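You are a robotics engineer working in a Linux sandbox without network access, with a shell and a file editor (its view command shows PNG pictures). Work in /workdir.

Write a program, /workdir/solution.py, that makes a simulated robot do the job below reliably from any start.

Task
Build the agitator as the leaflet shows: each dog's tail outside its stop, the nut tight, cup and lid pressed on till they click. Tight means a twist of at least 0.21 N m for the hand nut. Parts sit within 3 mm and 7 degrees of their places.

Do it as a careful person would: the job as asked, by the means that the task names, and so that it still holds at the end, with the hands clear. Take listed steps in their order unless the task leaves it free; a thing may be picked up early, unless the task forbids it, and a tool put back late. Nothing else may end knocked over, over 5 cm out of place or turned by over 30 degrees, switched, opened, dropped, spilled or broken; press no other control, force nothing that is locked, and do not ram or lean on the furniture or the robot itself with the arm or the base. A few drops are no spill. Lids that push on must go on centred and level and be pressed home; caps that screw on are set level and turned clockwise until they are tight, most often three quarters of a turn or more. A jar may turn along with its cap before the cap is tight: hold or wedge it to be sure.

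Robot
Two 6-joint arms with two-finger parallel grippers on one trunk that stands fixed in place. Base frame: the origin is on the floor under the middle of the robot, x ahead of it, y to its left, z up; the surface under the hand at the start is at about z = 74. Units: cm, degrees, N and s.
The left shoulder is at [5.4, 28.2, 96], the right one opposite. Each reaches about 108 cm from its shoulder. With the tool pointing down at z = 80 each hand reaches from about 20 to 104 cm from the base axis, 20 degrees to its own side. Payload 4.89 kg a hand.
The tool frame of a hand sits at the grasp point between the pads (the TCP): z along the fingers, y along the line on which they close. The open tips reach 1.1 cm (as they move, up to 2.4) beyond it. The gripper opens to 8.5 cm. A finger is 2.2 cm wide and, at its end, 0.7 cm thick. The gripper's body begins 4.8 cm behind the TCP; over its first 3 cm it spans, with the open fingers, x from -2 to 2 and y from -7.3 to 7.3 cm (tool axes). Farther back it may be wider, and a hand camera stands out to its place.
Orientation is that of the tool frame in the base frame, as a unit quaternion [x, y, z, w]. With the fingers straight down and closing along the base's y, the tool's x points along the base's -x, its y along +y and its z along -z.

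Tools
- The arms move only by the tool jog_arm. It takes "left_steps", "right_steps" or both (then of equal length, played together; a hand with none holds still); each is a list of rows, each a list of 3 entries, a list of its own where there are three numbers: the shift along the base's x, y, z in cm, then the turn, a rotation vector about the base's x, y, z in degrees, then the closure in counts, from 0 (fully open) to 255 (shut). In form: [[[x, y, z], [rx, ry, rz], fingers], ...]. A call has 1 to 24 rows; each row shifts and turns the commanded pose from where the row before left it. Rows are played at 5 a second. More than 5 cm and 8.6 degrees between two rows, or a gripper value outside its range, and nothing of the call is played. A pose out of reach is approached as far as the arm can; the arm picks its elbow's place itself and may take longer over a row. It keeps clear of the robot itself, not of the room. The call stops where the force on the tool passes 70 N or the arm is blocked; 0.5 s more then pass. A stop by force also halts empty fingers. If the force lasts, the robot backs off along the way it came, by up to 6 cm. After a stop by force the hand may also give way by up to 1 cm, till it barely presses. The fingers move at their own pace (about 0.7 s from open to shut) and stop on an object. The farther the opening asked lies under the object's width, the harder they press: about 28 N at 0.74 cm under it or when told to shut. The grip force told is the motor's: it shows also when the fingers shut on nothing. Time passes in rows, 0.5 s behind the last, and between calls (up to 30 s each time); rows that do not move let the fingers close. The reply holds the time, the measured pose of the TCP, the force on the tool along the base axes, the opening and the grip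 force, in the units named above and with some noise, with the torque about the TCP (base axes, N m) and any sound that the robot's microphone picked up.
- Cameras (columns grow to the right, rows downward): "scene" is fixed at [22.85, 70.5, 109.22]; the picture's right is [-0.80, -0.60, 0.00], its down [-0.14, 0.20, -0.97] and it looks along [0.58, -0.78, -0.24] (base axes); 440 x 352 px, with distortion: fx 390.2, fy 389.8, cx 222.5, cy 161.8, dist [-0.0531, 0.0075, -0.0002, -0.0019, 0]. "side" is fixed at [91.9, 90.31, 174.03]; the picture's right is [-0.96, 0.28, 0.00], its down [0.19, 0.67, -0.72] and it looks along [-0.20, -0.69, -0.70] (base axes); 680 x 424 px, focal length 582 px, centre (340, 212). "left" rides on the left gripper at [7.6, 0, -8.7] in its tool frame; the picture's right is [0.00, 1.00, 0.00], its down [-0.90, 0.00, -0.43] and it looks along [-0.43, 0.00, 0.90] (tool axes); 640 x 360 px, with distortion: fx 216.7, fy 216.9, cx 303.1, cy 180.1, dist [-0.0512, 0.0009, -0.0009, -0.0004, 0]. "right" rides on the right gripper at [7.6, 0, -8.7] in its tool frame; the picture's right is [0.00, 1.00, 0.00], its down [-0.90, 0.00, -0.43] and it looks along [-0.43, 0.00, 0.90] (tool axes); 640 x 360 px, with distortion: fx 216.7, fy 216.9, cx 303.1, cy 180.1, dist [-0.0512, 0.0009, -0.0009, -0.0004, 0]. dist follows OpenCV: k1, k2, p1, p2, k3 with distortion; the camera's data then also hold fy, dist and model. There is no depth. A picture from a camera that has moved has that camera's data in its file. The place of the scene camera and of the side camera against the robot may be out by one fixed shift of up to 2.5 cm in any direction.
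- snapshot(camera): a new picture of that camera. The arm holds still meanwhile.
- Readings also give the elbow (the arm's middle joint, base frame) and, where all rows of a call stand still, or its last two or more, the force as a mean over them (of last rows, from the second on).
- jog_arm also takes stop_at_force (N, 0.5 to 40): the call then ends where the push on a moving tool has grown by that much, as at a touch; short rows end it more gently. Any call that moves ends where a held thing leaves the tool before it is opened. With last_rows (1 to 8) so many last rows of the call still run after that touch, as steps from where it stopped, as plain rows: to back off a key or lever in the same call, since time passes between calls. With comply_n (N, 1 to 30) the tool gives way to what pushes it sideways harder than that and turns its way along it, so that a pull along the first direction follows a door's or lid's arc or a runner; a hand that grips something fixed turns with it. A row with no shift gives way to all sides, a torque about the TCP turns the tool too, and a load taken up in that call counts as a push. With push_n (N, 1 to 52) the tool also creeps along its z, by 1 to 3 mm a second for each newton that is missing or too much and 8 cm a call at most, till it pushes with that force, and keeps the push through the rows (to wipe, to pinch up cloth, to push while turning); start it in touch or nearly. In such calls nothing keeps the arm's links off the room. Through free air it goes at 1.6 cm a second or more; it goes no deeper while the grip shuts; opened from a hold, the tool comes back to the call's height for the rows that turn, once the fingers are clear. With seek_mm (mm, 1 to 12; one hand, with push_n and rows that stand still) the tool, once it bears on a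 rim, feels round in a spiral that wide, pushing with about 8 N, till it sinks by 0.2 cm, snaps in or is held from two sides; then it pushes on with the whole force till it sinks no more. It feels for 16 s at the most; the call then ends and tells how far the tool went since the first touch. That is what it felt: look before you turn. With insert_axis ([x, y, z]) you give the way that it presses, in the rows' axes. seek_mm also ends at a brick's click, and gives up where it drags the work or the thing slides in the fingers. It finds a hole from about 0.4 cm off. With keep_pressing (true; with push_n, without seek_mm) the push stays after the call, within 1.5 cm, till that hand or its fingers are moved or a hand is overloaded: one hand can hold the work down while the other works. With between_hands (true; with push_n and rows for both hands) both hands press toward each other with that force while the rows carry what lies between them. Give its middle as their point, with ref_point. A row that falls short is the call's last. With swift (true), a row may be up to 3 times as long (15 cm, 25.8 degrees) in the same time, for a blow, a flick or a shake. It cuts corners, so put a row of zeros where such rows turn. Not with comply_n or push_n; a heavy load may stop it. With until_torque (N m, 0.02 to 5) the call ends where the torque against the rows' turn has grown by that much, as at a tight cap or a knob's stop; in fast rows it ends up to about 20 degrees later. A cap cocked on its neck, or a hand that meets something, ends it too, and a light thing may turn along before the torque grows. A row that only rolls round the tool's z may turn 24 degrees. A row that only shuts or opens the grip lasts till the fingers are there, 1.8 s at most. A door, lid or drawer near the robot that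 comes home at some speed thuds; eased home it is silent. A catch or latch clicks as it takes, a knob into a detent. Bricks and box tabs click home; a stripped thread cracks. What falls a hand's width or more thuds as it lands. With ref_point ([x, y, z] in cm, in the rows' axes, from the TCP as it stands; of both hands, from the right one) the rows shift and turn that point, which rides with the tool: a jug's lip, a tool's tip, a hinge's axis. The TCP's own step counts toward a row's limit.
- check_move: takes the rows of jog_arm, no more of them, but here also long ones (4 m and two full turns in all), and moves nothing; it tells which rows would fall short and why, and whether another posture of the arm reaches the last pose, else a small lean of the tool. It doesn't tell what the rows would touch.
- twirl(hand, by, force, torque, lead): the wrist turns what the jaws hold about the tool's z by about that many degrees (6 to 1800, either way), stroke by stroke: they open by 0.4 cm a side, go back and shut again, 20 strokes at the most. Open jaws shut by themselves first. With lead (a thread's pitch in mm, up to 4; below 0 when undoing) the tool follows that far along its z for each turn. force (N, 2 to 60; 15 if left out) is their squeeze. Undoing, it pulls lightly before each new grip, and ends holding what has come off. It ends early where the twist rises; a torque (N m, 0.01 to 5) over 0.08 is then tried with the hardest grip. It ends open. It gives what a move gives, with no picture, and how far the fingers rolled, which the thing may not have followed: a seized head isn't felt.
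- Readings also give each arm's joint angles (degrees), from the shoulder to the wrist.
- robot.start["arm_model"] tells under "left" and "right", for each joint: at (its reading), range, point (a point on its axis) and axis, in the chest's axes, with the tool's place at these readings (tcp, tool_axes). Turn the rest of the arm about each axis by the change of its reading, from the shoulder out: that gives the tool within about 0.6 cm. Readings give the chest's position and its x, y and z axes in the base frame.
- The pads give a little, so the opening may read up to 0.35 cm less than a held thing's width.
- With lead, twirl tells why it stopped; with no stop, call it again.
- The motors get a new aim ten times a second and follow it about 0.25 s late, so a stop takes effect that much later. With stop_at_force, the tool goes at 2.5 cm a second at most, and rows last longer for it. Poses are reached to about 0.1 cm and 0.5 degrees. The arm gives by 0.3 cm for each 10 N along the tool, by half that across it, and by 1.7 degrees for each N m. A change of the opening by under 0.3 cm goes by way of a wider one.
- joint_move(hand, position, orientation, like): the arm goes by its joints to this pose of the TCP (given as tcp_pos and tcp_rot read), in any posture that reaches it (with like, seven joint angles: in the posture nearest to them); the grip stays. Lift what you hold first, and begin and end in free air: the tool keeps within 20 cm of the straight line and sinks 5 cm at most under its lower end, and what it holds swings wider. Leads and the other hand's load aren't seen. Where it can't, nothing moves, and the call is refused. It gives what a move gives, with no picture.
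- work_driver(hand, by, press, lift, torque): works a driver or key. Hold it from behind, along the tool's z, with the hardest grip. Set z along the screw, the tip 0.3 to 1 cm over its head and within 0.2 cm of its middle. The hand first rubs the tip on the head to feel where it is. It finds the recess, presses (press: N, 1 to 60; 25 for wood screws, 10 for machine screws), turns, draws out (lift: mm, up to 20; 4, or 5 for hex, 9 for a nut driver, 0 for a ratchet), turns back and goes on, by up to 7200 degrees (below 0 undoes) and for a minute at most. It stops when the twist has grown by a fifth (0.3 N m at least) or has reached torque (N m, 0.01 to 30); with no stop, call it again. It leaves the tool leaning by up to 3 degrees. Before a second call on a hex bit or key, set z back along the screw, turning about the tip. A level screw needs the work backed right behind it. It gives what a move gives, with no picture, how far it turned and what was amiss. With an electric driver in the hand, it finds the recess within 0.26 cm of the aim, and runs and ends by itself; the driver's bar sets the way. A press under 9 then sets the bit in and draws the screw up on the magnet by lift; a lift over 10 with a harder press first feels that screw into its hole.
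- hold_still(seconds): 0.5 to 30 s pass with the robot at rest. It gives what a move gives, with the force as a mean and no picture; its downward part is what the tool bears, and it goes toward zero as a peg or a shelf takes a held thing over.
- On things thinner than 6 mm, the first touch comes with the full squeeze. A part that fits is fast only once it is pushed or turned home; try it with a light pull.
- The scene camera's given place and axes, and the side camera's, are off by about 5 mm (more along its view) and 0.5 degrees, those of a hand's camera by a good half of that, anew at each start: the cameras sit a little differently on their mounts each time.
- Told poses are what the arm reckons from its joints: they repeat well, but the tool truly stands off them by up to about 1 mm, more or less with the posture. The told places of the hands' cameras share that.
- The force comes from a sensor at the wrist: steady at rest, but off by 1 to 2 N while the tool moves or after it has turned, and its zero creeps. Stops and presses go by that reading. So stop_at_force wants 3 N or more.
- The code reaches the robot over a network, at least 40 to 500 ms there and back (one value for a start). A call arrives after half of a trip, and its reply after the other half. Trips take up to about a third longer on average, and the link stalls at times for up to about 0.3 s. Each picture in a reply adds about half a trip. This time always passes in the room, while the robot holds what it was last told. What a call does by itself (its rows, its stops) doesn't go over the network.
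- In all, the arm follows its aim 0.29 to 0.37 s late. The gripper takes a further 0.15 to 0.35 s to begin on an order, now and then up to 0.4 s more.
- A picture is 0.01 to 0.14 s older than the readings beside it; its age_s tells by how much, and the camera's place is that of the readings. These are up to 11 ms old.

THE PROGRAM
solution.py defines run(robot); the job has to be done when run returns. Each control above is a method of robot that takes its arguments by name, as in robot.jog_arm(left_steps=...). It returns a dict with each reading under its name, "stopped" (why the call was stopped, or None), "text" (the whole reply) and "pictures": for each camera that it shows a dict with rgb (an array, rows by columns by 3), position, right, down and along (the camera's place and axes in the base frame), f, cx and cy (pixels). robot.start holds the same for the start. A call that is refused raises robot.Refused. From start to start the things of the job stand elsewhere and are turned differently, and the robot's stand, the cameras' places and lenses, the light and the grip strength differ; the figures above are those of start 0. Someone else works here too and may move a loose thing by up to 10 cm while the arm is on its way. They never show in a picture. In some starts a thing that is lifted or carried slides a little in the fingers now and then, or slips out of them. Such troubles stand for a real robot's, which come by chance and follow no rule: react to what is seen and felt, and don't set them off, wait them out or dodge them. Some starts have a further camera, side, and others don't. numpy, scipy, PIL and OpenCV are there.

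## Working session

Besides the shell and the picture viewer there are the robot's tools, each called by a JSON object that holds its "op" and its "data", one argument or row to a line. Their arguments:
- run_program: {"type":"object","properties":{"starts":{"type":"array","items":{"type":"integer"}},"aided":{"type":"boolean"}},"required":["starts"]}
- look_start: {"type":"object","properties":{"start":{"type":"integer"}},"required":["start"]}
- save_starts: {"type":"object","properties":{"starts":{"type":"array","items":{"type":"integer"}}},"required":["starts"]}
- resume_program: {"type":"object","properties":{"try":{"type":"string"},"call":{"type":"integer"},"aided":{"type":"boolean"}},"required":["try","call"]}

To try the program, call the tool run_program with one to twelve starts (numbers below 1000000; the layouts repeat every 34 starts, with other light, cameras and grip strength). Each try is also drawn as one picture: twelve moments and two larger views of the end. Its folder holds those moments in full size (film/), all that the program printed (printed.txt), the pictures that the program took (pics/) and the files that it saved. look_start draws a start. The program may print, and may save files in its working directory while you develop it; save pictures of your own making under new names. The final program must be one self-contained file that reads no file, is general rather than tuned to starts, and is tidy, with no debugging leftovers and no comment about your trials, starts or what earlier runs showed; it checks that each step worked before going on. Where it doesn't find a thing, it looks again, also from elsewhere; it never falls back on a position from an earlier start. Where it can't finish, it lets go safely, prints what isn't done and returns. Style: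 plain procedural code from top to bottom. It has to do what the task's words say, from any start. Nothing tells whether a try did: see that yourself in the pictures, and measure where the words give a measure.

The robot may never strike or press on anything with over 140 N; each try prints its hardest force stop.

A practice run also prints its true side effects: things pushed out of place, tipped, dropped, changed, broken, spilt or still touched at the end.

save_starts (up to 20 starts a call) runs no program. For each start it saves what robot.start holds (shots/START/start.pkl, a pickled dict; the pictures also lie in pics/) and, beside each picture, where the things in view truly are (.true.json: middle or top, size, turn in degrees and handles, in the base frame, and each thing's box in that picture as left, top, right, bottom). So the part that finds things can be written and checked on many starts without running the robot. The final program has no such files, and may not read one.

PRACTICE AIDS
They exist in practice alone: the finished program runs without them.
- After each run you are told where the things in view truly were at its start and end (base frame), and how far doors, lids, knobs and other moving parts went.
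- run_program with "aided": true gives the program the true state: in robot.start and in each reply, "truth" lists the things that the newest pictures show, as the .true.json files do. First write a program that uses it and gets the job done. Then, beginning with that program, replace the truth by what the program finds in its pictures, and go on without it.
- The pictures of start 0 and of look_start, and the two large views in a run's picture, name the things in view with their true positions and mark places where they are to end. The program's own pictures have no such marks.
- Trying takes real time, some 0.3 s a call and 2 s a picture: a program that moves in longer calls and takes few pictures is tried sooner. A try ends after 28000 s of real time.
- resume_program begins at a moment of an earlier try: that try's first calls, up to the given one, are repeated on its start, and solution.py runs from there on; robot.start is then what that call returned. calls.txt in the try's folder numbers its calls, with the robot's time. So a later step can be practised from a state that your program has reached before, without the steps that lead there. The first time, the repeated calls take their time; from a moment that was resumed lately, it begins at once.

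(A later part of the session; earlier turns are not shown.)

```bash
cd /workdir && cat src/e_find.py
```

```text
# ---------------------------------------------------------------- finding the things

# the round edges (radius, height) that give each kind away, in the order in which they are sought
RIMS = dict(base=[(11.18, 0.45)], cup=[(4.6, 8.45)], auger=[(4.38, 9.65), (1.73, 8.5)], lid=[(4.745, 0.88)],
            disc=[(3.69, 1.0), (1.25, 2.15)], cam=[(3.79, 0.4), (0.85, 1.4)], ring=[(2.88, 0.85), (1.81, 0.85)],
            rest=[(1.47, 0.75), (1.0, 0.75)], nut=[(1.39, 1.5), (1.39, 0.4)], dog=[(0.6, 1.8)])
# where the hands look from, about the base: ahead, aside, heading, lean
LOOKOUTS = ((-4, 14, 0, 0), (-8, 8, -10, 30), (-8, 22, -70, 20), (-6, 32, 20, -15), (-6, 22, 80, 15), (-12, 20, 140, 0))
CAMERA_PLAY = (0.4, 0.4, 0.4, 0.5, 0.5, 0.5)
CELL, PAD_GIVE = 0.25, 0.07
NEARBY = level_grid(0.6, 0.06)


def level_map(centre, forward, ahead, aside):
    """The points of a level map; its columns run forward, its rows to the left."""
    x, y = np.meshgrid(np.arange(-ahead, ahead, CELL), np.arange(-aside, aside, CELL))
    return (centre + np.dstack([x, y, 0 * x]) @ turn_z(forward).T).astype(np.float32)


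def on_ground(points):
    """The points, lifted or lowered onto the board or the base's foot."""
    inside = radius_of("base") - np.linalg.norm((points - the("base")["pos"])[..., :2], axis=-1)
    return points + (state["board"] - points[..., 2] + np.where(inside > 0, 0.45 + 0.1 * inside, 0))[..., None] * UP


def from_above(view, points):
    pixels = project(view, points)
    return sample(view["image"], pixels), sample(view["free"], pixels)


def rim_map(views, points, kind, blur):
    """How well the views show the round edges of a kind at each place."""
    score = 0
    for radius, height in RIMS[kind]:
        grain, seen = 0, 0
        for view in views:
            image, free = from_above(view, points + height * UP)
            power, direction = slopes(image)
            grain = grain + direction * (free / (power + 8 * view["noise"] ** 2))[..., None]
            seen = seen + free
        count = int((radius + 3 * blur) / CELL) + 1
        x, y = np.mgrid[-count:count + 1, -count:count + 1][::-1] * CELL
        band = np.exp(-0.5 * ((np.hypot(x, y) - radius) / blur) ** 2)
        band, angle = band / band.sum(), 2 * np.arctan2(y, x)
        match = sum(cv2.filter2D(grain[..., k], -1, band * wave(angle)) for k, wave in enumerate((np.cos, np.sin)))
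        score = score + match / (cv2.filter2D(seen, -1, band) + 1.5)
    return score / len(RIMS[kind])


def colour_map(views, points):
    """The mean colour at each place, as a multiple of the board's."""
    board = level_map(state["middle"], state["forward"], 15, 40)[::4, ::4]
    total, seen = np.full(points.shape, 0.1), 0.1
    for view in views:
        plain, shown = from_above(view, board)
        if shown.sum() > 200:
            image, free = from_above(view, points)
            total += image / (np.median(plain[shown > 0.9], axis=0) + 2) * free[..., None]
            seen = seen + free[..., None]
    return (total / seen).astype(np.float32)


def peaks(score, points, count):
    best = (score == cv2.dilate(score, np.ones((7, 7)))) & (score > 0)
    return points[best][np.argsort(-score[best])[:count]]


def free_places(points, radius, but=None):
    """Where a part of this radius would not stand in a thing that is known."""
    free = np.ones(points.shape[:2], bool)
    for thing in standing():
        x, y, _ = np.moveaxis((points - thing["pos"]) @ thing["rot"], 2, 0)
        if thing["kind"] == "leaflet":
            free &= (x < 0.5 - radius) | (abs(y) > 20.5 + radius)
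        elif thing is but:
            free &= np.hypot(x, y) > 5 + radius
        elif thing["place"] == "table" or thing["kind"] == "base":
            free &= np.hypot(x, y) > (0.6 if own_kind(thing["kind"]) == "dog" else radius_of(thing["kind"])) + radius - 0.4
    return free


def merit(views, group):
    """The share of a group's edges that the views show, all in all."""
    shares, counts = np.array([agreement(view, group) for view in views]).T
    return float(shares @ counts / (counts.sum() + 20))


def settle_on(views, group, slack, reaches=(3, 2, 1.5)):
    """Turns and shifts a group on the board until it suits the nearest views; returns its merit."""
    views = sorted(views, key=lambda view: np.linalg.norm(view["pos"] - group[0]["pos"]))[:8]
    period = dict(base=90, cam=90, dog=360).get(own_kind(group[0]["kind"]))
    if period:
        options, shifts = [], level_grid(slack, 0.15)
        for yaw in np.arange(-12, 12) * period / 24:
            score = scan(views, moved(group, np.array([0, 0, 0, 0, 0, yaw])), shifts)
            options.append((score.max(), *shifts[score.argmax(), :5], yaw))
        displace(group, np.array(max(options)[1:]))
    fit(views, [group], (0.5, 0.5, 0, 0, 0, 5), reaches)
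    return merit(views, group)


def find_base(views, points):
    """Moves the base, with what is built on it, to where the views show it; returns whether they do."""
    best, group = 0.25, assembly()
    for spot in peaks(rim_map(views, points, "base", 0.5), points, 3):
        trial = moved(group, np.array([*(spot - group[0]["pos"])[:2], 0, 0, 0, 0]))
        score = settle_on(views, trial, 0.3, (7, 5, 3, 2))
        if score > best:
            best = score
            for thing, found in zip(group, trial):
                thing.update(found)
    return best > 0.25


def find_strip(values, points, low, high, rim):
    """The place and yaw at which a box of the map stands out most over a wider box; and by how much."""
    cells, options = np.dstack(np.mgrid[-100:101, -100:101][::-1] * CELL), []
    for yaw in range(-16, 17):
        spots = cells @ turn_z(yaw)[:2, :2]
        strip = ((spots > low) & (spots < high)).all(2)
        border = ((spots > np.add(low, rim[:2])) & (spots < np.add(high, rim[2:]))).all(2) & ~strip
        contrast = cv2.filter2D(values, -1, strip / strip.sum() - border / border.sum())
        options.append((contrast.max(), state["forward"] + yaw, tuple(points.reshape(-1, 3)[contrast.argmax()])))
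    return max(options)


def find_leaflet(views, points):
    """The leaflet's foot shows as a long bright strip."""
    bright = np.where(free_places(points, 1.0), np.minimum(colour_map(views, points)[..., 0], 2.0), 1.0)
    _, yaw, spot = find_strip(bright, points, (0, -21), (3, 21), (-3, -3, 0, 3))
    leaflet = new_thing("leaflet", spot, yaw)
    fit(views, [[leaflet]], (1, 1, 0, 0, 0, 2), (8, 5, 3, 2))
    return leaflet


def find_wall(views):
    """A wall stands where the green bench ends on the right."""
    points = level_map(state["middle"] + turn_z(state["forward"]) @ [0, -60, -1], state["forward"], 35, 25)
    colour = colour_map(views, points)
    green = np.clip(2 * colour[..., 1] / (colour[..., 0] + colour[..., 2]) - 1, 0, 0.25)
    contrast, yaw, spot = find_strip(green, points, (-16, 0), (16, 3), (0, -3, 0, 0))
    if contrast > 0.08:
        note_wall(spot, yaw)


def identify(views, part, kinds):
    """Settles a part as each of the kinds, and keeps the one that suits the views best; returns its merit."""
    trials = [dict(part, kind=kind, pos=on_ground(part["pos"]), rot=np.eye(3)) for kind in kinds]
    merits = [settle_on(views, [trial], 0.9 if own_kind(kinds[0]) == "dog" else 0.15) for trial in trials]
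    best = trials[np.argmax(merits)]
    if flat_distance(best["pos"], the("base")["pos"]) < radius_of("base") + radius_of(best["kind"]) or kinds == ["disc"]:
        trials.append(dict(best))
        fit(views, [trials[-1:]], (0.3, 0.3, 0.3, 6, 6, 5), (5, 3, 2, 1.5))
        merits.append(merit(views, trials[-1:]) - 0.08)
    part.update(trials[np.argmax(merits)])
    return max(merits)


def find_parts(views, points):
    """Finds the parts that lie on the board, the large ones first; their colours sort out the small ones."""
    points = on_ground(points)
    colour = cv2.GaussianBlur(colour_map(views, points + 1.0 * UP), (0, 0), 1.5)
    orange = (colour[..., 0] - colour[..., 2]) / (colour[..., 0] + colour[..., 2])
    hints = dict(dog=orange - 0.15, rest=cv2.blur(orange, (11, 11)) > 0.04, nut=colour[..., 0] < 0.8)
    for kind in list(RIMS)[1:]:
        wanted = 4 if kind == "dog" else 1
        if len(standing(kind)) == wanted:
            continue
        score = hints.get(kind, 1) * free_places(points, RIMS[kind][0][0], the("base"))
        if kind != "dog":
            score = score * rim_map(views, points, kind, 0.15)
        found = [new_thing(kind, spot) for spot in peaks(score, points, wanted + 3)]
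        merits = [identify(views, part, ["dog", "lying dog"] if kind == "dog" else [kind]) for part in found]
        for k in np.argsort(merits)[::-1]:
            if merits[k] > dict(rest=0.55, dog=0.25).get(kind, 0.33) and len(standing(kind)) < wanted \
                    and all(flat_distance(found[k]["pos"], other["pos"]) > 1.1 for other in loose(kind)):
                state["things"].append(found[k])


def inspect(dog):
    """Looks at a dog from close by, to see how it lies."""
    view = look(go_over(dog["pos"] + DOG_HEIGHT * UP, 12, standing()))
    if identify([view], dog, ["dog", "lying dog"]) < 0.25:
        raise Trouble("a dog is not where it was")
    if dog["kind"] == "dog" and rim_brightness(view, dog) < 0.73:
        dog["kind"] = "upturned dog"
    dog["inspected"] = True


def rim_brightness(view, dog):
    """How bright the rim of a dog's hole is, from 0 as the hole to 1 as the head; on its underside it is a dark chamfer."""
    rings = np.array([np.insert(radius * circle(1)[1], 2, DOG_HEIGHT, axis=1) for radius in (0.1, 0.32, 0.44)])
    hole, rim, head = sample(view["image"], project(view, dog["pos"] + rings @ dog["rot"].T), cv2.INTER_CUBIC)[..., 0].mean(1)
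    return (rim - hole) / max(head - hole, 1.0)


def look_round(variation):
    """Pictures of the whole board, from other places for each variation."""
    views = []
    for own, side in zip(HANDS, (1, -1)):
        hand = own if own in state["hands"] else state["hands"][0]
        for k, (ahead, aside, heading, lean) in enumerate(LOOKOUTS):
            position = state["middle"] + turn_z(state["forward"]) @ [ahead, side * aside, 0]
            position += min(variation, 2) * 3.0 * turn_z(137.5 * (variation + k))[:, 0]
            position[2] = free_height() + 3.5
            rotation = tool_rotation(outward(hand, position) + side * heading, lean)
            for _ in range(40):
                if spare_reach(hand, position, rotation) < 3:
                    position -= turn_z(outward(hand, position))[:, 0]
                elif not has_room(hand, position, rotation):
                    position += 0.05 * (state["middle"] - position) * [1, 1, 0]
            travel(hand, position, rotation)
            views.append(look(hand))
    return views


def calibrate(views, groups, lift=0.0):
    """Finds how each hand's camera sits on its mount, from things seen from several sides."""
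    for reaches in ((7, 5, 3), (3, 2, 1.5)):
        for hand in state["hands"]:
            fit([view for view in views if view["hand"] == hand], groups, (0.4, 0.4, lift, 0, 0, 2), reaches, CAMERA_PLAY)


def locate_base():
    """Finds the base roughly: from where the hands are, or else by looking out from higher up."""
    views = [look(hand) for hand in HANDS]
    centre = np.mean([tool_pose(hand)[0] for hand in HANDS], axis=0)
    centre[2], forward = state["board"], bearing(centre)
    base = new_thing("base", centre, forward)
    state["things"] = [base]
    points = level_map(centre + 15 * turn_z(forward)[:, 0], forward, 50, 80)
    for swing in (0, -25, 25, None):
        if find_base(views, points):
            state.update(middle=base["pos"].copy(), forward=bearing(base["pos"]))
            state["hands"] = [hand for hand in HANDS if can_serve(hand)]
            note_wall(base["pos"] - 54 * turn_z(state["forward"])[:, 1], state["forward"])
            if not state["hands"]:
                raise Trouble("the base is out of reach")
            return
        if swing is not None:
            views = []
            for hand in HANDS:
                position = state["arms"][hand]["root"] + 52 * turn_z(forward + swing)[:, 0]
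                position[2] = state["board"] + 38
                move_freely(hand, [(position, tool_rotation(forward + swing, 10))])
                views.append(look(hand))
    raise Trouble("the base is not to be seen")


def can_serve(hand):
    return spare_reach(hand, state["middle"] + 28 * UP, tool_rotation(outward(hand, state["middle"]), 40)) > 1


def go_over(spot, distance, things):
    """Brings a camera as steeply over a spot as it gets, at a distance; returns its hand."""
    options, things_round = [], [thing for thing in things if flat_distance(thing["pos"], spot) > 2]
    for hand, swing, lean in itertools.product(state["hands"], range(-135, 136, 15), range(-30, 41, 10)):
        rotation = tool_rotation(outward(hand, spot) + swing, lean)
        position = spot - rotation @ [7.6 - 0.2 * distance, 0, distance - 8.7]
        cost = pose_cost(hand, (position, rotation), max(0.0, free_height() + 3 - position[2]), opening(hand), things, 2.0)
        if cost is not None and not hidden(spot[None] - UP, position + rotation @ [7.6, 0, -8.7], things_round)[0]:
            options.append((cost + abs(lean + 10) + 10 * (hand != state["busy"]), hand, position, rotation))
    if not options:
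        raise Trouble("no camera gets over the spot")
    _, hand, position, rotation = min(options, key=lambda option: option[0])
    travel(hand, position, rotation)
    return hand


def look_into():
    """A picture of the assembly from above."""
    return check_base(go_over(the("base")["pos"] + (free_height() - state["board"] - 4) * UP, 15, standing()))


def check_base(hand):
    """Looks whether the base still stands where it stood, and follows it if it has shifted a little."""
    view, group = look(hand), assembly()
    displace(group, np.array([0, 0, state["board"] - group[0]["pos"][2], 0, 0, 0]))
    if follow(view, group, NEARBY, (0.5, 0.5, 0.1, 0, 0, 0))[0] < 0.25:
        raise Trouble("the base is not where it was")
    return view


def touch(height, radius):
    """Lowers shut fingers onto a round top over the base's middle; returns the hand and how high that top is."""
    hand, lean = upright_hand(the("base")["pos"] + max(height + 6, free_height() - state["board"] + 3) * UP, 0)
    rotation = tool_rotation(outward(hand, the("base")["pos"]), lean)
    offset = (height + min(radius, 1.1) * np.sin(np.radians(lean))) * UP - fingertip(0) * rotation[:, 2]
    ask_opening(hand, -1)
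    travel(hand, the("base")["pos"] + offset + 3.5 * UP, rotation)
    check_base(hand)
    position = np.array([*the("base")["pos"][:2], state["board"]]) + offset
    settle(hand, position + 1.5 * UP, rotation, 0.1, 2)
    if not shift(hand, -3.0 * UP, 0.1, stop_at_force=4):
        raise Trouble("the fingers touched nothing over the base")
    return hand, height + tool_pose(hand)[0][2] - position[2]


def survey(variation):
    """Looks over the board and finds the base and all that is not built on it yet."""
    state["things"] = assembly()
    views = look_round(variation)
    if not find_base(views, level_map(state["middle"], state["forward"], 35, 65)):
        raise Trouble("the base is not to be seen")
    base = the("base")
    if not state["measured"]:
        calibrate(views, [[base]], 1.0)
        state["board"] = state["middle"][2] = base["pos"][2]
        find_wall(views)
        seen_at = base["pos"].copy(), base["rot"].copy()
        hand, height = touch(STUD_TOP, 0.3)
        shift(hand, 3.0 * UP)
        state["board"] += height - STUD_TOP + PAD_GIVE
        base["pos"], base["rot"] = seen_at
        base["pos"][2] = state["middle"][2] = state["board"]
        calibrate(views, [[base]])
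    points = level_map(state["middle"], state["forward"], 35, 65)
    state["things"].append(find_leaflet(views, points))
    find_parts(views, points)
    if not state["measured"]:
        calibrate(views, [[thing] for thing in standing() if SHAPES[thing["kind"]].get("walls")])
        state["measured"] = True
    return views
```

```bash
cd /workdir && cat src/f_steps.py src/g_run.py
```

```text
# ---------------------------------------------------------------- taking and placing a part

ON_BOARD = (0.5, 0.5, 0.02, 0, 0, 5)


def grasp_of(plan):
    part, way = plan["part"], plan["way"]
    heading = plan["pick"] if way.heading is None else yaw_of(part["rot"]) + way.heading
    return grasp_pose(way, plan["lean"], part["pos"], heading, tilt_of(part["rot"]))


def grip(plan):
    """Comes down the last bit, shuts the fingers on the part and notes how it is held."""
    part, hand, way = plan["part"], plan["hand"], plan["way"]
    position, rotation = grasp_of(plan)
    settle(hand, position + 2.2 * UP, rotation, 0.07, 2)
    shift(hand, (position[2] - tool_pose(hand)[0][2]) * UP, 0.3, stop_at_force=6)
    if tool_pose(hand)[0][2] > position[2] + 0.3:
        shift(hand, 3 * UP)
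        raise Trouble(f"the fingers met something over the {part['kind']}")
    set_opening(hand, -1)
    if abs(opening(hand) - way.width) > 0.3:
        raise Trouble(f"the fingers did not get the {part['kind']}")
    now, axes = tool_pose(hand)
    part["pos"] = part["pos"] + ((now - position) @ axes[:, 1]) * axes[:, 1]
    part.update(grip=(now + (fingertip(way.width) - 0.4) * axes[:, 2] - part["pos"]) @ part["rot"],
                width=opening(hand), home=(part["pos"].copy(), yaw_of(axes @ FLIP)))
    note_held(hand, part)
    state["gripped"] = state["held"][2:]


def pick(plan):
    """Looks at the part twice on the way down, grips it and lifts it a little."""
    part, hand = plan["part"], plan["hand"]
    ask_opening(hand, plan["way"].width + plan["way"].gap)
    position, rotation = grasp_of(plan)
    travel(hand, position + 6 * UP, rotation)
    views = [look(hand)]
    if follow(views[0], [part], NEARBY, ON_BOARD)[0] < 0.3:
        raise Trouble(f"the {part['kind']} is not where it was")
    position, rotation = grasp_of(plan)
    move_freely(hand, [(position + 2.2 * UP, rotation)])
    views.append(look(hand))
    fit(views, [[part]], (0.5, 0.5, 0.1, 0, 0, 5), (2, 1.5))
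    if agreement(views[1], [part])[0] < 0.25:
        raise Trouble(f"the {part['kind']} is not where it was")
    grip(plan)
    shift(hand, 1.0 * UP, 0.5)


def watch_held(view):
    """Finds how the part lies in the fingers: near to how it was gripped, unless it has clearly slid."""
    hand, part = state["held"][:2]
    position, axes = tool_pose(hand)
    part["pos"], part["rot"] = position + axes @ state["gripped"][0], axes @ state["gripped"][1]
    if part["kind"] == "dog":
        fit([view], [[part]], (0.1, 0.1, 0.03, 1, 1, 2))
        note_held(hand, part)
        return
    if part["kind"] == "nut":
        spread, freedom = (0.15, 0.04, 0, 1, 3, 0), (0.1, 0.1, 0.03, 1, 1, 0)
    else:
        spread, freedom = (0.25, 0.03, 0.45, 1, 4, 3), (0.1, 0.1, 0.1, 1.5, 1.5, 3)
    level = turn_z(yaw_of(axes @ FLIP))
    slides = np.random.default_rng(0).normal(size=(6000, 6)) * np.linspace(0.3, 1.5, 6000)[:, None] * spread
    slid = follow(view, [part], np.hstack([slides[:, :3] @ level.T, slides[:, 3:] @ level.T]), freedom, 4, 0.05)[1]
    note_held(hand, part)
    if slid:
        state["gripped"] = state["held"][2:]


def pose_for(spot, yaw):
    """The tool's pose that stands the held part upright at a spot."""
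    _, _, offset, rotation = state["held"]
    axes = turn_z(yaw) @ rotation.T
    return spot - axes @ offset, axes


def carry(spot, heading):
    """Takes the held part upright to a spot, low over the board and rising only where it has to."""
    hand, part = state["held"][:2]
    start, radius, middle = part["pos"], radius_of(part["kind"]), the("base")["pos"]
    now, axes = tool_pose(hand)
    swing = unwrapped(hand, spot, heading) - unwrapped(hand, now, yaw_of(axes @ FLIP))
    keep_out = radius_of("base") + radius + 0.5
    poses, height = [], start[2]
    for share in np.linspace(0, 1, int(max(flat_distance(start, spot) / 2.8, abs(swing) / 7.5)) + 2):
        place = start + share * (spot - start)
        if max(flat_distance(place, middle), flat_distance(spot, middle)) < keep_out:
            height = max(height, free_height())
        elif share and flat_distance(place, middle) < keep_out:
            place = middle + (place - middle) * keep_out / flat_distance(place, middle)
        for place[2] in np.arange(height, height + 40, 0.5):
            position, rotation = pose_for(place, yaw_of(part["rot"]) + share * swing)
            pose = within_reach(hand, position, rotation), rotation
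            load = [*place + pose[0] - position + radius * UP, radius]
            if clearance(np.vstack([placed_balls(hand, *pose, part["width"]), load]), standing()) > 0.9:
                break
        height = place[2]
        if poses and pose[0][2] > poses[-1][0][2] + 0.1:
            poses.append((np.array([*poses[-1][0][:2], pose[0][2]]), poses[-1][1]))
        poses.append(pose)
    move_freely(hand, poses + [pose_for(spot, yaw_of(part["rot"]) + swing)])


def let_go(hand):
    state["held"] = None
    set_opening(hand, opening(hand) + LET_GO)


def set_down(spot, heading):
    hand, part = state["held"][:2]
    carry(spot + 2 * UP, heading)
    shift(hand, -2.5 * UP, 0.15, stop_at_force=4)
    let_go(hand)
    part.update(pos=np.array([*part["pos"][:2], spot[2]]), rot=turn_z(yaw_of(part["rot"])), place="table")


def aim(part, pin, height, aside=(0, 0, 0)):
    spot, yaw = target_of(part["kind"], pin, height)
    now = yaw_of(part["rot"])
    return pose_for(spot + aside, now if yaw is None else now + wrap(yaw - now, 360 if part["kind"] == "dog" else 90))


def check_both(hand, part):
    view = check_base(hand)
    if part["kind"] == "dog":
        fit([view], [[the("cam")]], (0.05, 0.05, 0.03, 0, 0, 2), (2, 1.5, 1.5))
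    watch_held(view)


def height_of(part):
    return part["pos"][2] - the("base")["pos"][2]


def lower(hand, part, height, stride, force):
    return shift(hand, (height - height_of(part)) * UP, stride, stop_at_force=force)


def bring(plan):
    """Carries the held part over its seat."""
    part, hand, pin, kind = plan["part"], plan["hand"], plan["target"], plan["part"]["kind"]
    carry(target_of(kind, pin, max(ENTRY[kind], STUD_TOP) + 1.5)[0], plan["put"])
    if kind == "dog" and abs(opening(hand) - part["width"]) > 0.021:
        raise Trouble("the dog has turned in the fingers")
    check_both(hand, part)
    move_freely(hand, [aim(part, pin, height_of(part))], 1.0)
    if lower(hand, part, ENTRY[kind] + 0.5, 0.5, 6):
        raise Trouble(f"the {kind} met something on its way down")


def insert(plan):
    """Lowers the held part into its seat; where it stands on the edge, it tries again a little aside."""
    part, hand, pin, kind = plan["part"], plan["hand"], plan["target"], plan["part"]["kind"]
    inside = ENTRY[kind] - min(0.8, ENTRY[kind] - RELEASE[kind] - 0.2)
    stretch = turn_z(yaw_of(tool_pose(hand)[1] @ FLIP)) * [1 + abs(plan["lean"]) / 40, 1, 1]
    for attempt in range(16):
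        if attempt % 4 == 0:
            check_both(hand, part)
        aside = 0.055 * np.sqrt(attempt) * stretch @ turn_z(137.5 * attempt)[:, 0]
        settle(hand, *aim(part, pin, ENTRY[kind] + 0.4, aside), 0.04 if kind == "dog" else 0.06)
        lower(hand, part, inside - 0.25, 0.1, 5)
        if height_of(part) < inside:
            break
        shift(hand, (ENTRY[kind] + 0.4 - height_of(part)) * UP)
    else:
        raise Trouble(f"the {kind} does not go on")
    if height_of(part) > RELEASE[kind] + 0.7:
        check_base(hand)
    for _ in range(3):
        if height_of(part) > RELEASE[kind] + 0.7:
            lower(hand, part, RELEASE[kind] + 0.5, 0.4, 4)
    if height_of(part) > RELEASE[kind]:
        lower(hand, part, RELEASE[kind] - 0.5, 0.1, 4)


def put_in_seat(part, pin):
    """Notes a part as lying in its seat; the nut lies higher until it is screwed down."""
    kind = part["kind"]
    spot, yaw = target_of(kind, pin, RELEASE[kind] if kind == "nut" else SEAT[kind])
    part.update(pos=spot, rot=turn_z(yaw or 0.0), place="built")


def is_seated(views, part):
    """Whether the views show a part where it has been noted; a dog may be turned on its pin."""
    trial = dict(part)
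    if part["kind"] == "dog":
        swings = np.outer(np.arange(-24, 25, 2), [0, 0, 0, 0, 0, 1.0])
        displace([trial], swings[scan(views, [trial], swings).argmax()])
    fit(views, [[trial]], (0.15, 0.15, 0.1, 0, 0, 5))
    return merit(views, [trial]) > (0.38 if part["kind"] == "dog" else 0.3) and np.linalg.norm(trial["pos"] - part["pos"]) < 0.3 \
        and (part["kind"] != "cam" or abs(wrap(yaw_of(trial["rot"]) - yaw_of(part["rot"]))) < 6)


def get_plan(parts, planner):
    """A planner's plan for one of the parts; a part that lies awkwardly is first stood in a better place."""
    plan = planner([part for part in parts if part["rot"][2, 2] > 0.999] or parts)
    part = plan["part"] if plan else parts[0]
    leaning = part["rot"][2, 2] <= 0.999
    relay = plan_relay(part, planner) if not plan or plan["cost"] > 50 or leaning else None
    if relay and (not plan or relay["cost"] < plan["cost"] or leaning):
        pick(relay)
        set_down(relay["spot"], relay["put"])
        plan = planner([part])
    if not plan:
        raise Trouble(f"the {part['kind']} is out of reach")
    return plan


def tip_over(plan):
    """Pinches a dog with the fingers leaning far back, leans them forward and sets it down on its next side."""
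    dog, hand = plan["part"], plan["hand"]
    spot, rotation = dog["pos"], turn_z(yaw_of(dog["rot"]))
    pick(plan)
    position, axes = tool_pose(hand)
    pivot = dog["pos"] + (0.6 if dog["kind"] == "lying dog" else DOG_HEIGHT / 2) * UP
    spins = [turn(-angle * axes[:, 1]) for angle in np.linspace(0, TIP_TO - TIP_FROM, 13)]
    move_freely(hand, [(pivot + UP + spin @ (position - pivot), spin @ axes) for spin in spins])
    shift(hand, -2.7 * UP, 0.12, stop_at_force=3)
    let_go(hand)
    shift(hand, 4 * UP, 1.0)
    dog.update(pos=spot, rot=rotation, place="table",
               kind="dog" if dog["kind"] == "lying dog" else "lying dog")


def ready_dogs():
    """Looks closely at the loose dogs; while none of them stands upright, it tips one over."""
    for _ in range(4):
        for dog in loose("dog"):
            if not dog.get("inspected"):
                inspect(dog)
        dogs = loose("dog")
        if not dogs or any(dog["kind"] == "dog" for dog in dogs):
            return
        plan = get_plan(dogs, plan_tipping)
        while plan["part"]["kind"] != "dog":
            tip_over(plan)
        plan["part"]["inspected"] = False
    raise Trouble("a dog does not stand up")


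def mount(kind):
    """Takes one part of a kind from the board to its seat."""
    if kind == "dog":
        ready_dogs()
    parts = [part for part in loose(kind) if part["kind"] == kind]
    if not parts:
        raise Trouble(f"no {kind} is to be seen on the board")
    plan = get_plan(parts, plan_mounting)
    part, hand = plan["part"], plan["hand"]
    pick(plan)
    bring(plan)
    insert(plan)
    let_go(hand)
    shift(hand, 5 * UP)
    view = check_base(hand)
    put_in_seat(part, plan["target"])
    if not is_seated([view], part) and not is_seated([look_into()], part):
        part["place"] = "table"
        raise Trouble(f"the {kind} does not show in its seat")


def crooked_dog():
    """Looks at the dogs from above; returns how far the worst one is turned from its place, the dog and its pin."""
    view, cam, errors = look_into(), the("cam"), []
    fit([view], [[cam]], (0.05, 0.05, 0.03, 0, 0, 2), (2, 1.5, 1.5))
    for pin in range(4):
        spot, yaw = target_of("dog", pin, SEAT["dog"])
        dog = min(standing("dog"), key=lambda dog: flat_distance(dog["pos"], spot))
        put_in_seat(dog, pin)
        follow(view, [dog], np.outer(np.arange(-24, 25, 2), [0, 0, 0, 0, 0, 1.0]), (0.08, 0.08, 0.03, 0, 0, 8))
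        errors.append((abs(wrap(yaw_of(dog["rot"]) - yaw)), pin, dog))
    return max(errors)


def straighten_dogs():
    """Turns each dog on its pin until its tail lies where it belongs, outside its stop."""
    for _ in range(6):
        error, pin, dog = crooked_dog()
        if error < 4.5:
            return
        options = [(found[0] + abs(lean), hand, way, lean)
                   for hand, way, lean in itertools.product(state["hands"], WAYS["dog"], LEANS)
                   for found in [best_heading(hand, way, lean, dog["pos"], [yaw_of(dog["rot"])], standing(but=dog))]
                   if found]
        if not options:
            break
        _, hand, way, lean = min(options)
        plan = dict(part=dog, hand=hand, way=way, lean=lean)
        ask_opening(hand, way.width + LET_GO + 0.1)
        position, rotation = grasp_of(plan)
        travel(hand, position + 3 * UP, rotation)
        check_base(hand)
        grip(plan)
        move_freely(hand, [aim(dog, pin, height_of(dog))])
        let_go(hand)
        put_in_seat(dog, pin)
        shift(hand, 5 * UP)
    raise Trouble("a dog stays crooked")


# ---------------------------------------------------------------- tightening and pressing

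SWING, NUT_GRIP, NUT_HEIGHT = 50, WAYS["nut"][0], 1.5


def stroke(hand, lean, angle, pace, limit):
    """Turns the nut clockwise once, pressing the base onto the board; returns the twist that it took (N m)."""
    spot = target_of("nut", 0, SEAT["nut"] + 0.1)[0]
    position, rotation = grasp_pose(NUT_GRIP, lean, spot, outward(hand, spot) + angle / 2)
    move_freely(hand, [(position + 0.3 * UP, rotation)])
    settle(hand, position, rotation, 0.08, 2)
    set_opening(hand, -1)
    if abs(opening(hand) - NUT_GRIP.width) > 0.3:
        raise Trouble("the fingers did not get the nut")
    stopped = play(hand, [(np.zeros(3), -pace * UP)] * int(angle / pace), push_n=6, until_torque=limit,
                   ref_point=(spot + 0.8 * UP - position).tolist())
    loaded = state["reading"][hand + "_ft_torque"][2]
    set_opening(hand, NUT_GRIP.width + 0.8)
    return limit if stopped else loaded - state["reading"][hand + "_ft_torque"][2]


def tighten():
    """Runs the nut down in long strokes and tightens it in short, slow ones."""
    spot = target_of("nut", 0, SEAT["nut"])[0]
    hand, lean = upright_hand(spot + 6 * UP, SWING)
    ask_opening(hand, NUT_GRIP.width + 1.4)
    position, rotation = grasp_pose(NUT_GRIP, lean, spot, outward(hand, spot) + SWING)
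    travel(hand, position + 4 * UP, rotation)
    check_base(hand)
    position += (the("base")["pos"] - spot) * [1, 1, 0]
    settle(hand, position + 3 * UP, rotation, 0.08, 2)
    if shift(hand, -2.7 * UP, 0.3, stop_at_force=5):
        raise Trouble("the fingers met something over the nut")
    twist, tight = 0.0, 0
    for _ in range(60):
        if twist < 0.12 and not tight:
            twist = stroke(hand, lean, 2 * SWING, 7.2, 0.25)
        else:
            twist = stroke(hand, lean, 30, 2, 0.4)
            tight += twist > 0.23
        if tight == 3:
            break
    shift(hand, 5 * UP)
    the("nut")["pos"][2] = the("base")["pos"][2] + SEAT["nut"]
    if tight < 3:
        raise Trouble("the nut does not get tight")
    hand, height = touch(SEAT["nut"] + NUT_HEIGHT, 1.3)
    shift(hand, 3 * UP)
    if height > SEAT["nut"] + NUT_HEIGHT + 0.3:
        raise Trouble("the nut is stiff but not down")


def press_home(kind, height):
    """Presses on the middle of the cup or the lid, a little harder each time, until it clicks."""
    if "snap" in state["heard"]:
        return
    hand, _ = touch(SEAT[kind] + height, 1.3)
    for _ in range(12):
        if "snap" not in state["heard"]:
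            shift(hand, -0.3 * UP)
    shift(hand, 6 * UP, 1.0)
    if "snap" not in state["heard"]:
        raise Trouble(f"the {kind} does not click")


# ---------------------------------------------------------------- the job

STEPS = [("ring", 1), ("auger", 1), ("cam", 1), ("dog", 1), ("dog", 2), ("dog", 3), ("dog", 4),
         ("disc", 1), ("nut", 1), ("cup", 1), ("lid", 1)]


def count_built(kind):
    return sum(thing["kind"] == kind for thing in assembly())


def free_hand():
    """Stands a held part back where it was taken, or else just loosens the fingers."""
    hand = state["busy"]
    if state["held"]:
        part = state["held"][1]
        if not shift(hand, max(0.1, free_height() - part["pos"][2]) * UP, 0.4, stop_at_force=4):
            set_down(*part["home"])
            return
    if hand:
        let_go(hand)


def look_again(kind, variation):
    """Surveys the board anew; a part that is not on it any more may lie in its seat."""
    views, wanted = survey(variation), 4 if kind == "dog" else 1
    if len(standing(kind)) < wanted:
        views = views if kind in ("ring", "auger") else [look_into()]
        for pin in free_seats(kind):
            part = new_thing(kind, state["middle"])
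            put_in_seat(part, pin)
            if len(standing(kind)) < wanted and is_seated(views, part):
                state["things"].append(part)


def do_step(kind, count):
    state["heard"] = ""
    for attempt in range(7):
        try:
            if not state["hands"]:
                locate_base()
                for hand in HANDS:
                    park(hand)
            if attempt or not state["measured"]:
                free_hand()
                look_again(kind, attempt)
            if count_built(kind) < count:
                mount(kind)
            if (kind, count) == ("dog", 4):
                straighten_dogs()
            if kind == "nut":
                tighten()
            if kind in ("cup", "lid"):
                press_home(kind, 5.4 if kind == "cup" else 2.3)
            return True
        except Trouble as trouble:
            print(f"{kind}: {trouble}")
    return False


def run(robot):
    state.update(robot=robot, reading=robot.start, heard="", held=None, busy=None, hands=[], things=[], balls={},
                 measured=False, board=75.0, closure={hand: 0 for hand in HANDS},
                 camera_error={hand: np.zeros(6) for hand in HANDS},
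                 arms={hand: read_arm(robot.start, hand) for hand in HANDS})
    left = list(itertools.dropwhile(lambda step: do_step(*step), STEPS))
    for finish in (free_hand, lambda: state["busy"] and park(state["busy"])):
        try:
            finish()
        except Trouble as trouble:
            print(f"clearing the hands: {trouble}")
    print("Not done: " + ", ".join(kind for kind, _ in left) if left else "The agitator is built.")
```

```bash
cd /workdir && cat dev/dbg.py dev/r.py dev/vl.py dev/t22.py dev/fall.py dev/ed.py; ls runs | tail -30; ls runs/024_start115 | head -30
```

```text
# ================= practice hooks (never part of the final program)
import pickle, time, base64, zlib
LOG=open('log.txt','w'); D=dict(n=0,pic=0,truth=None,t0=time.time(),ims=[])
def log(*a):
    t=state.get('reading',{}).get('time_s',0)
    LOG.write(f"[{D['n']:3d} {t:6.1f}] "+' '.join(str(np.round(x,2).tolist()) if isinstance(x,(np.ndarray,float,np.floating)) else str(x) for x in a)+'\n'); LOG.flush()
def say(*a):
    log(*a); print(D['n'],*[np.round(x,2).tolist() if isinstance(x,(np.ndarray,float,np.floating)) else x for x in a])
class Proxy:
    def __init__(s,r): s.r=r; s.start=r.start; s.Refused=r.Refused
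    def __getattr__(s,name):
        def f(**k):
            r=getattr(s.r,name)(**k); D['n']+=1; D['sound']=D.get('sound',[])+([r['heard']] if r.get('heard') else [])
            if r.get('truth'): D['truth']=r['truth']
            h=k.get('hand') or ('left' if 'left_steps' in k else 'right' if 'right_steps' in k else None)
            if h and h+'_tcp_pos' in r:
                rows=k.get(h+'_steps'); opts={a:b for a,b in k.items() if not a.endswith('steps')}
                d=np.sum([x[0] for x in rows],0) if rows else ''; a=np.sum([x[1] for x in rows],0) if rows else ''
                extra={a:b for a,b in r.items() if not a.startswith(('left','right','chest','time_s','stopped','text','pictures','truth'))}
                state['reading']=r
                log('  ',name,h[0],len(rows or []),d,np.round(a,1) if rows else '',rows[-1][2] if rows else '',opts or '','->',r[h+'_tcp_pos'],'F',r[h+'_wrist_force'],'T',r[h+'_ft_torque'],'w',r[h+'_gripper_width'],r[h+'_gripper_force'],('STOP '+r['stopped']) if r['stopped'] else '',extra or '')
                if name!='jog_arm' or 'seek_mm' in k: log(r['text'])
            return r
        return f
def true_pose(t):
    c=[from_truth(x) for x in D['truth'] or [] if NAMES.get(x['name'])==own_kind(t['kind'])]
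    if not c: return None
    return min(c,key=lambda x:np.linalg.norm(x['pos']-t['pos']))
def vs_truth(t):
    x=true_pose(t)
    return '' if x is None else f" err {np.round(t['pos']-x['pos'],2).tolist()} {wrap(yaw_of(t['rot'])-yaw_of(x['rot']),360 if t['kind']=='dog' else 90):.1f} tilt {x['tilt']}"
_look=look
def look(hand):
    v=_look(hand); v['truth']=D['truth']; D['pic']+=1; v['id']=f"{D['pic']:03d}"
    keep={k:state[k] for k in('things','camera_error','board','held','gripped','middle','forward','hands') if k in state}
    pickle.dump(dict(pic=v['lens'],hand=hand,tool=v['tool'],width=v['width'],state=keep,truth=D['truth'],call=D['n']),open(f"v{v['id']}.pkl",'wb'))
    log('look',v['id'],hand,'noise',v['noise'],'mount',(v['pos']-v['tool'][0])@v['tool'][1])
    return v
def report(views,groups,before):
    for g,(p,r) in zip(groups,before):
        t=g[0]; log('fit',views[-1].get('id'),t['kind'],t['place'],'by',t['pos']-p,np.round(turn_vector(t['rot']@r.T),1),'at',t['pos'],np.round(turn_vector(t['rot']@turn_z(-yaw_of(t['rot'])))[:2],1),round(yaw_of(t['rot']),1),'agree',np.array(agreement(views[-1],g)),vs_truth(t))
    v=views[-1]; v.setdefault('groups',[]); v['groups']+=[g for g in groups if not any(g[0] is x[0] for x in v['groups'])]
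    if 'id' in v: cv2.imwrite(f"o{v['id']}.jpg",draw_view(v,v['groups'],sc=2,text=v['id']),[1,90])
_fit=fit; _follow=follow
def fit(views,groups,freedom,*a,**k):
    before=[(g[0]['pos'].copy(),g[0]['rot'].copy()) for g in groups]; _fit(views,groups,freedom,*a,**k)
    if not D.get('quiet'): report(views,groups,before)
def follow(view,group,*a,**k):
    before=[(group[0]['pos'].copy(),group[0]['rot'].copy())]; q=D.get('quiet'); D['quiet']=1; r=_follow(view,group,*a,**k); D['quiet']=q
    if not q: report([view],[group],before)
    return r
def checkpoint(tag):
    keep={k:v for k,v in state.items() if k not in('robot','balls','views')}
    pickle.dump(dict(state=keep,call=D['n'],step=D.get('step')),open(f'ck_{tag}.pkl','wb')); log('CHECKPOINT',tag)
def restore(robot,blob):
    c=pickle.loads(zlib.decompress(base64.b64decode(blob))); state.update(c['state']); D['n']=c['call']; D['step']=c.get('step')
    state.update(robot=Proxy(robot),balls={})
    state['reading']=robot.start if 'left_tcp_pos' in robot.start else state['reading']; D['truth']=robot.start.get('truth')
    for i,t in enumerate(state['things']): t.setdefault('name',100+i)

def wrapf(name,before=None,after=None):
    f=globals()[name]
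    def g(*a,**k):
        if before: before(*a,**k)
        r=f(*a,**k)
        if after: after(r,*a,**k)
        return r
    globals()[name]=g
def quiet(name):
    f=globals()[name]
    def g(*a,**k):
        q=D.get('quiet'); D['quiet']=1
        try: return f(*a,**k)
        finally: D['quiet']=q
    globals()[name]=g
for n in ('identify','find_base','calibrate','find_leaflet','find_parts'): quiet(n)
def brief(p): return f"{p['hand'][0]}{p['lean']}{'T' if p['lean']==-50 else 'p' if p['way'].aside and p['way'].width>2 else ''}/{p['cost']:.0f}{'R' if 'spot' in p else ''}"
D['line']=[]
def note(x): D['line'].append(x); log('NOTE',x)
def flush():
    if D['line']: _print(' '.join(D['line'])); D['line']=[]
_print=print
def print(*a):
    log('PRINT',*a); D['line'].append('['+' '.join(a).replace('the ','').replace(' out of fingers','')+']')
wrapf('do_step',lambda kind,count:(D.update(step=STEPS.index((kind,count))),checkpoint(kind+str(count)),note(f"| {D['n']}:{kind}")))
wrapf('pick',lambda p:(log('PLAN',{a:b for a,b in p.items() if a!='part'}),note(brief(p))),lambda r,p:D.update(grip=state['reading'][p['hand']+'_gripper_force'],low=0))
wrapf('lower',lambda h,p,z,*a:D.update(low=D.get('low',0)+(a[-1]==5)))
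wrapf('insert',None,lambda r,p:note(f"x{D['low']} {height_of(p['part'])-RELEASE[p['part']['kind']]:+.2f}"))
_merit=merit
def merit(views,group):
    D['merit']=_merit(views,group); return D['merit']
wrapf('is_seated',None,lambda r,views,part:(log('SEATED',r,part['kind'],'merit',D['merit'],vs_truth(part)),note(f"m{D['merit']:.2f}{'' if r else '!'}")))
wrapf('crooked_dog',None,lambda r:note(f"crook{r[0]:.1f}"))
def after_identify(r,views,part,kinds):
    if len(views)==1:
        v=views[0]; t=true_pose(part); log('IDENT',v['id'],part['kind'],r,part['pos'],round(yaw_of(part['rot'])),'up',part['rot'][:,2],vs_truth(part)); (r<.45 or part['kind']!='dog' or (t and t['tilt'])) and note(f"i{part['kind'][0]}{r:.2f}"+(f"({t['tilt']})" if t and t['tilt'] else ''))
        cv2.imwrite(f"o{v['id']}.jpg",draw_view(v,[[part]],sc=2,text=v['id']),[1,90])
wrapf('identify',None,after_identify)
wrapf('rim_brightness',None,lambda r,view,dog:(log('HOLE',view['id'],(true_pose(dog) or {}).get('tilt'),dog['pos'],yaw_of(dog['rot']),'ratio',r),r<0.8 and note(f'h{r:.2f}')))
def rel(p):
    part=p['part']; e=part['pos']-target_of(part['kind'],p['target'],0)[0]; h=yaw_of(tool_pose(p['hand'])[1]@FLIP)
    log('REL',part['kind'],brief(p),p['way'].heading,'tries',D['low'],'hand frame',(e@turn_z(h))[:2],'part frame',(e@part['rot'])[:2])
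wrapf('insert',None,lambda r,p:rel(p))
def odd(r,v):
    T={}
    for x in r:
        for t in x.get('truth') or []:
            if NAMES.get(t['name']) not in (None,'leaflet','base') and (t['tilt']>4 or not 74.85<t['foot_top_z'][0]<75.05) and t['foot_top_z'][0]<84: T[NAMES[t['name']],tuple(t['centre'])]=t['tilt']
    if T: note('ODD'+str(T).replace(' ',''))
wrapf('survey',None,odd)
wrapf('stroke',None,lambda r,h,lean,angle,*a:(log('STROKE',h,lean,angle,r),D.setdefault('tw',[]).append((angle,r))))
wrapf('tighten',None,lambda r:note(f"grip {D.get('grip')} strokes {len(D['tw'])} "+','.join(f'{t:.2f}' for a,t in D['tw'] if a<50)))
wrapf('touch',None,lambda r,h,rad:note(f't{r[1]-h:+.2f}'))
wrapf('survey',lambda v:note(f"S{v}@{D['n']}"),lambda r,v:[log('FOUND',t['kind'],t['place'],t['pos'],round(yaw_of(t['rot']),1),'merit',merit(r,[t])) for t in state['things']]+[log('board',state['board'],'cam',*state['camera_error'].values(),'wall',*state['wall'])])
_run=run
def run(robot):
    D['truth']=robot.start.get('truth')
    try:
        if 'BLOB' in globals():
            restore(robot,BLOB); resumed()
        else: _run(Proxy(robot))
    finally:
        note(f"| end {D['n']} {state['reading']['time_s']:.0f}s {D.get('sound')}"); flush()

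def resumed():
    left=list(itertools.dropwhile(lambda step: do_step(*step), STEPS[D['step']:D['step']+int(globals().get('COUNT',99))]))
    free_hand(); park(state['busy']); print('left',left)
# loads saved views for offline work
import sys; sys.path.insert(0,'/workdir/dev')
from off import *
G=load_src(); exec(open('/workdir/dev/draw.py').read(),G); globals().update(G)
def VL(run,i,setstate=True,start=''):
    d=pickle.load(open(sorted(glob.glob(f'/workdir/runs/{run:03d}_start{start}' if start!='' else f'/workdir/runs/{run:03d}_*'))[0]+f'/v{i:03d}.pkl','rb'))
    if setstate:
        state.update(d['state'])
        for k,t in enumerate(state['things']): t.setdefault('name',100+k)
    h=d['hand']; state['reading']={h+'_tcp_pos':d['tool'][0],h+'_tcp_rot':Rotation.from_matrix(d['tool'][1]).as_quat(),h+'_gripper_width':d['width']}
    v=make_view(d['pic'],h); v['truth']=d['truth']; v['id']=f'{run}/{i}'; return v
def desc(t): return f"{t['kind']} {t['pos'].round(2)} tilt {turn_vector(t['rot']@turn_z(-yaw_of(t['rot'])))[:2].round(1)} yaw {yaw_of(t['rot']):.1f}"
from fall import *
for s in map(int,sys.argv[1:]):
  V=last_views(22,s); T=truths(V)
  for vs in (V[:12],V[12:]):
    state['things']=[the('base')]; t0=time.time()
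    find_base(vs, level_map(state["middle"], state["forward"], 35, 65))
    points = level_map(state["middle"], state["forward"], 35, 65)
    state["things"].append(find_leaflet(vs, points)); find_parts(vs,points)
    out=[]; used=set()
    for t in sorted(T,key=lambda t:t['name']):
        k=NAMES[t['name']]
        if k in('base','leaflet'): continue
        c=[p for p in standing(k) if flat_distance(p['pos'],t['centre'])<1.5]
        d=f"{k}{t['tilt']}r{flat_distance(t['centre'],the('base')['pos']):.0f}:"
        if c: p=min(c,key=lambda p:flat_distance(p['pos'],t['centre'])); used.add(p['name']); d+=f"{p['kind'][0] if k=='dog' else ''}{merit(vs,[p]):.2f}/{np.degrees(np.arccos(min(1,p['rot'][2,2]))):.0f}"
        else: d+='-'
        out.append(d)
    print(s,f'{time.time()-t0:.0f}s',' '.join(out),'FALSE',[(p['kind'],round(merit(vs,[p]),2)) for p in standing() if p['name'] not in used and p['kind'] not in('base','leaflet','rest')])
from vl import *
def last_views(run,s,n=24):
    fs=sorted(glob.glob(f'/workdir/runs/{run:03d}_start{s}/v*.pkl'))[-n:]
    return [VL(run,int(f[-7:-4]),start=s) for f in fs]
def truths(vs):
    T={}
    for v in vs:
        for t in v['truth'] or []:
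            if t['name'] in NAMES: T[t['name'],tuple(np.round(t['centre'],0))]=t
    return list(T.values())
if __name__=='__main__':
  for s in (0,2,4,7,13,15):
    vs=last_views(22,s); T=truths(vs); b=[t for t in T if NAMES[t['name']]=='base'][0]
    if s==0: print(T[3])
    print(s,' | '.join(f"{NAMES[t['name']]} r{flat_distance(t['centre'],b['centre']):.0f} t{t['tilt']} z{t['foot_top_z'][0]-74.9:.1f}-{t['foot_top_z'][1]-74.9:.1f}" for t in sorted(T,key=lambda t:t['name']) if NAMES[t['name']] not in('base','leaflet')))
A,B,C,P,E,F,G=[f'/workdir/src/{x}' for x in('a_model.py','b_vision.py','c_arm.py','d_plan.py','e_find.py','f_steps.py','g_run.py')]
def sub(f,a,b,n=1):
    s=open(f).read(); assert a in s,(f,a); open(f,'w').write(s.replace(a,b,n))
def setdef(f,name,text):
    import re
    s=open(f).read(); m=re.search(r'^def %s\(.*?(?=^\S|\Z)'%name,s[s.index('def %s('%name):].replace('def %s('%name,'def %s('%name,1),re.S|re.M)
    i=s.index('def %s('%name); j=i+4
    m=re.search(r'^\S',s[j:][s[j:].index('\n'):],re.M)
    end=len(s) if not m else j+s[j:].index('\n')+m.start()
    tail='\n\n\n' if m else '\n'
    open(f,'w').write(s[:i]+(text.strip('\n')+tail if text else '')+s[end:])
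020_start14
020_start18
020_start2
020_start3
020_start32
020_start5
020_start6
020_start9
021_start1
022_start0
022_start13
022_start15
022_start2
022_start4
022_start7
023_start16
023_start17
023_start20
024_start112
024_start113
024_start114
024_start115
024_start116
024_start117
024_start118
024_start119
024_start120
024_start121
024_start122
024_start123
calls.txt
ck_auger1.pkl
ck_cam1.pkl
ck_cup1.pkl
ck_disc1.pkl
ck_dog1.pkl
ck_dog2.pkl
ck_dog3.pkl
ck_dog4.pkl
ck_lid1.pkl
ck_nut1.pkl
ck_ring1.pkl
film
film.png
log.txt
o015.jpg
o016.jpg
o017.jpg
o018.jpg
o019.jpg
o020.jpg
o021.jpg
o022.jpg
o023.jpg
o024.jpg
o025.jpg
o026.jpg
o027.jpg
o028.jpg
o029.jpg
```

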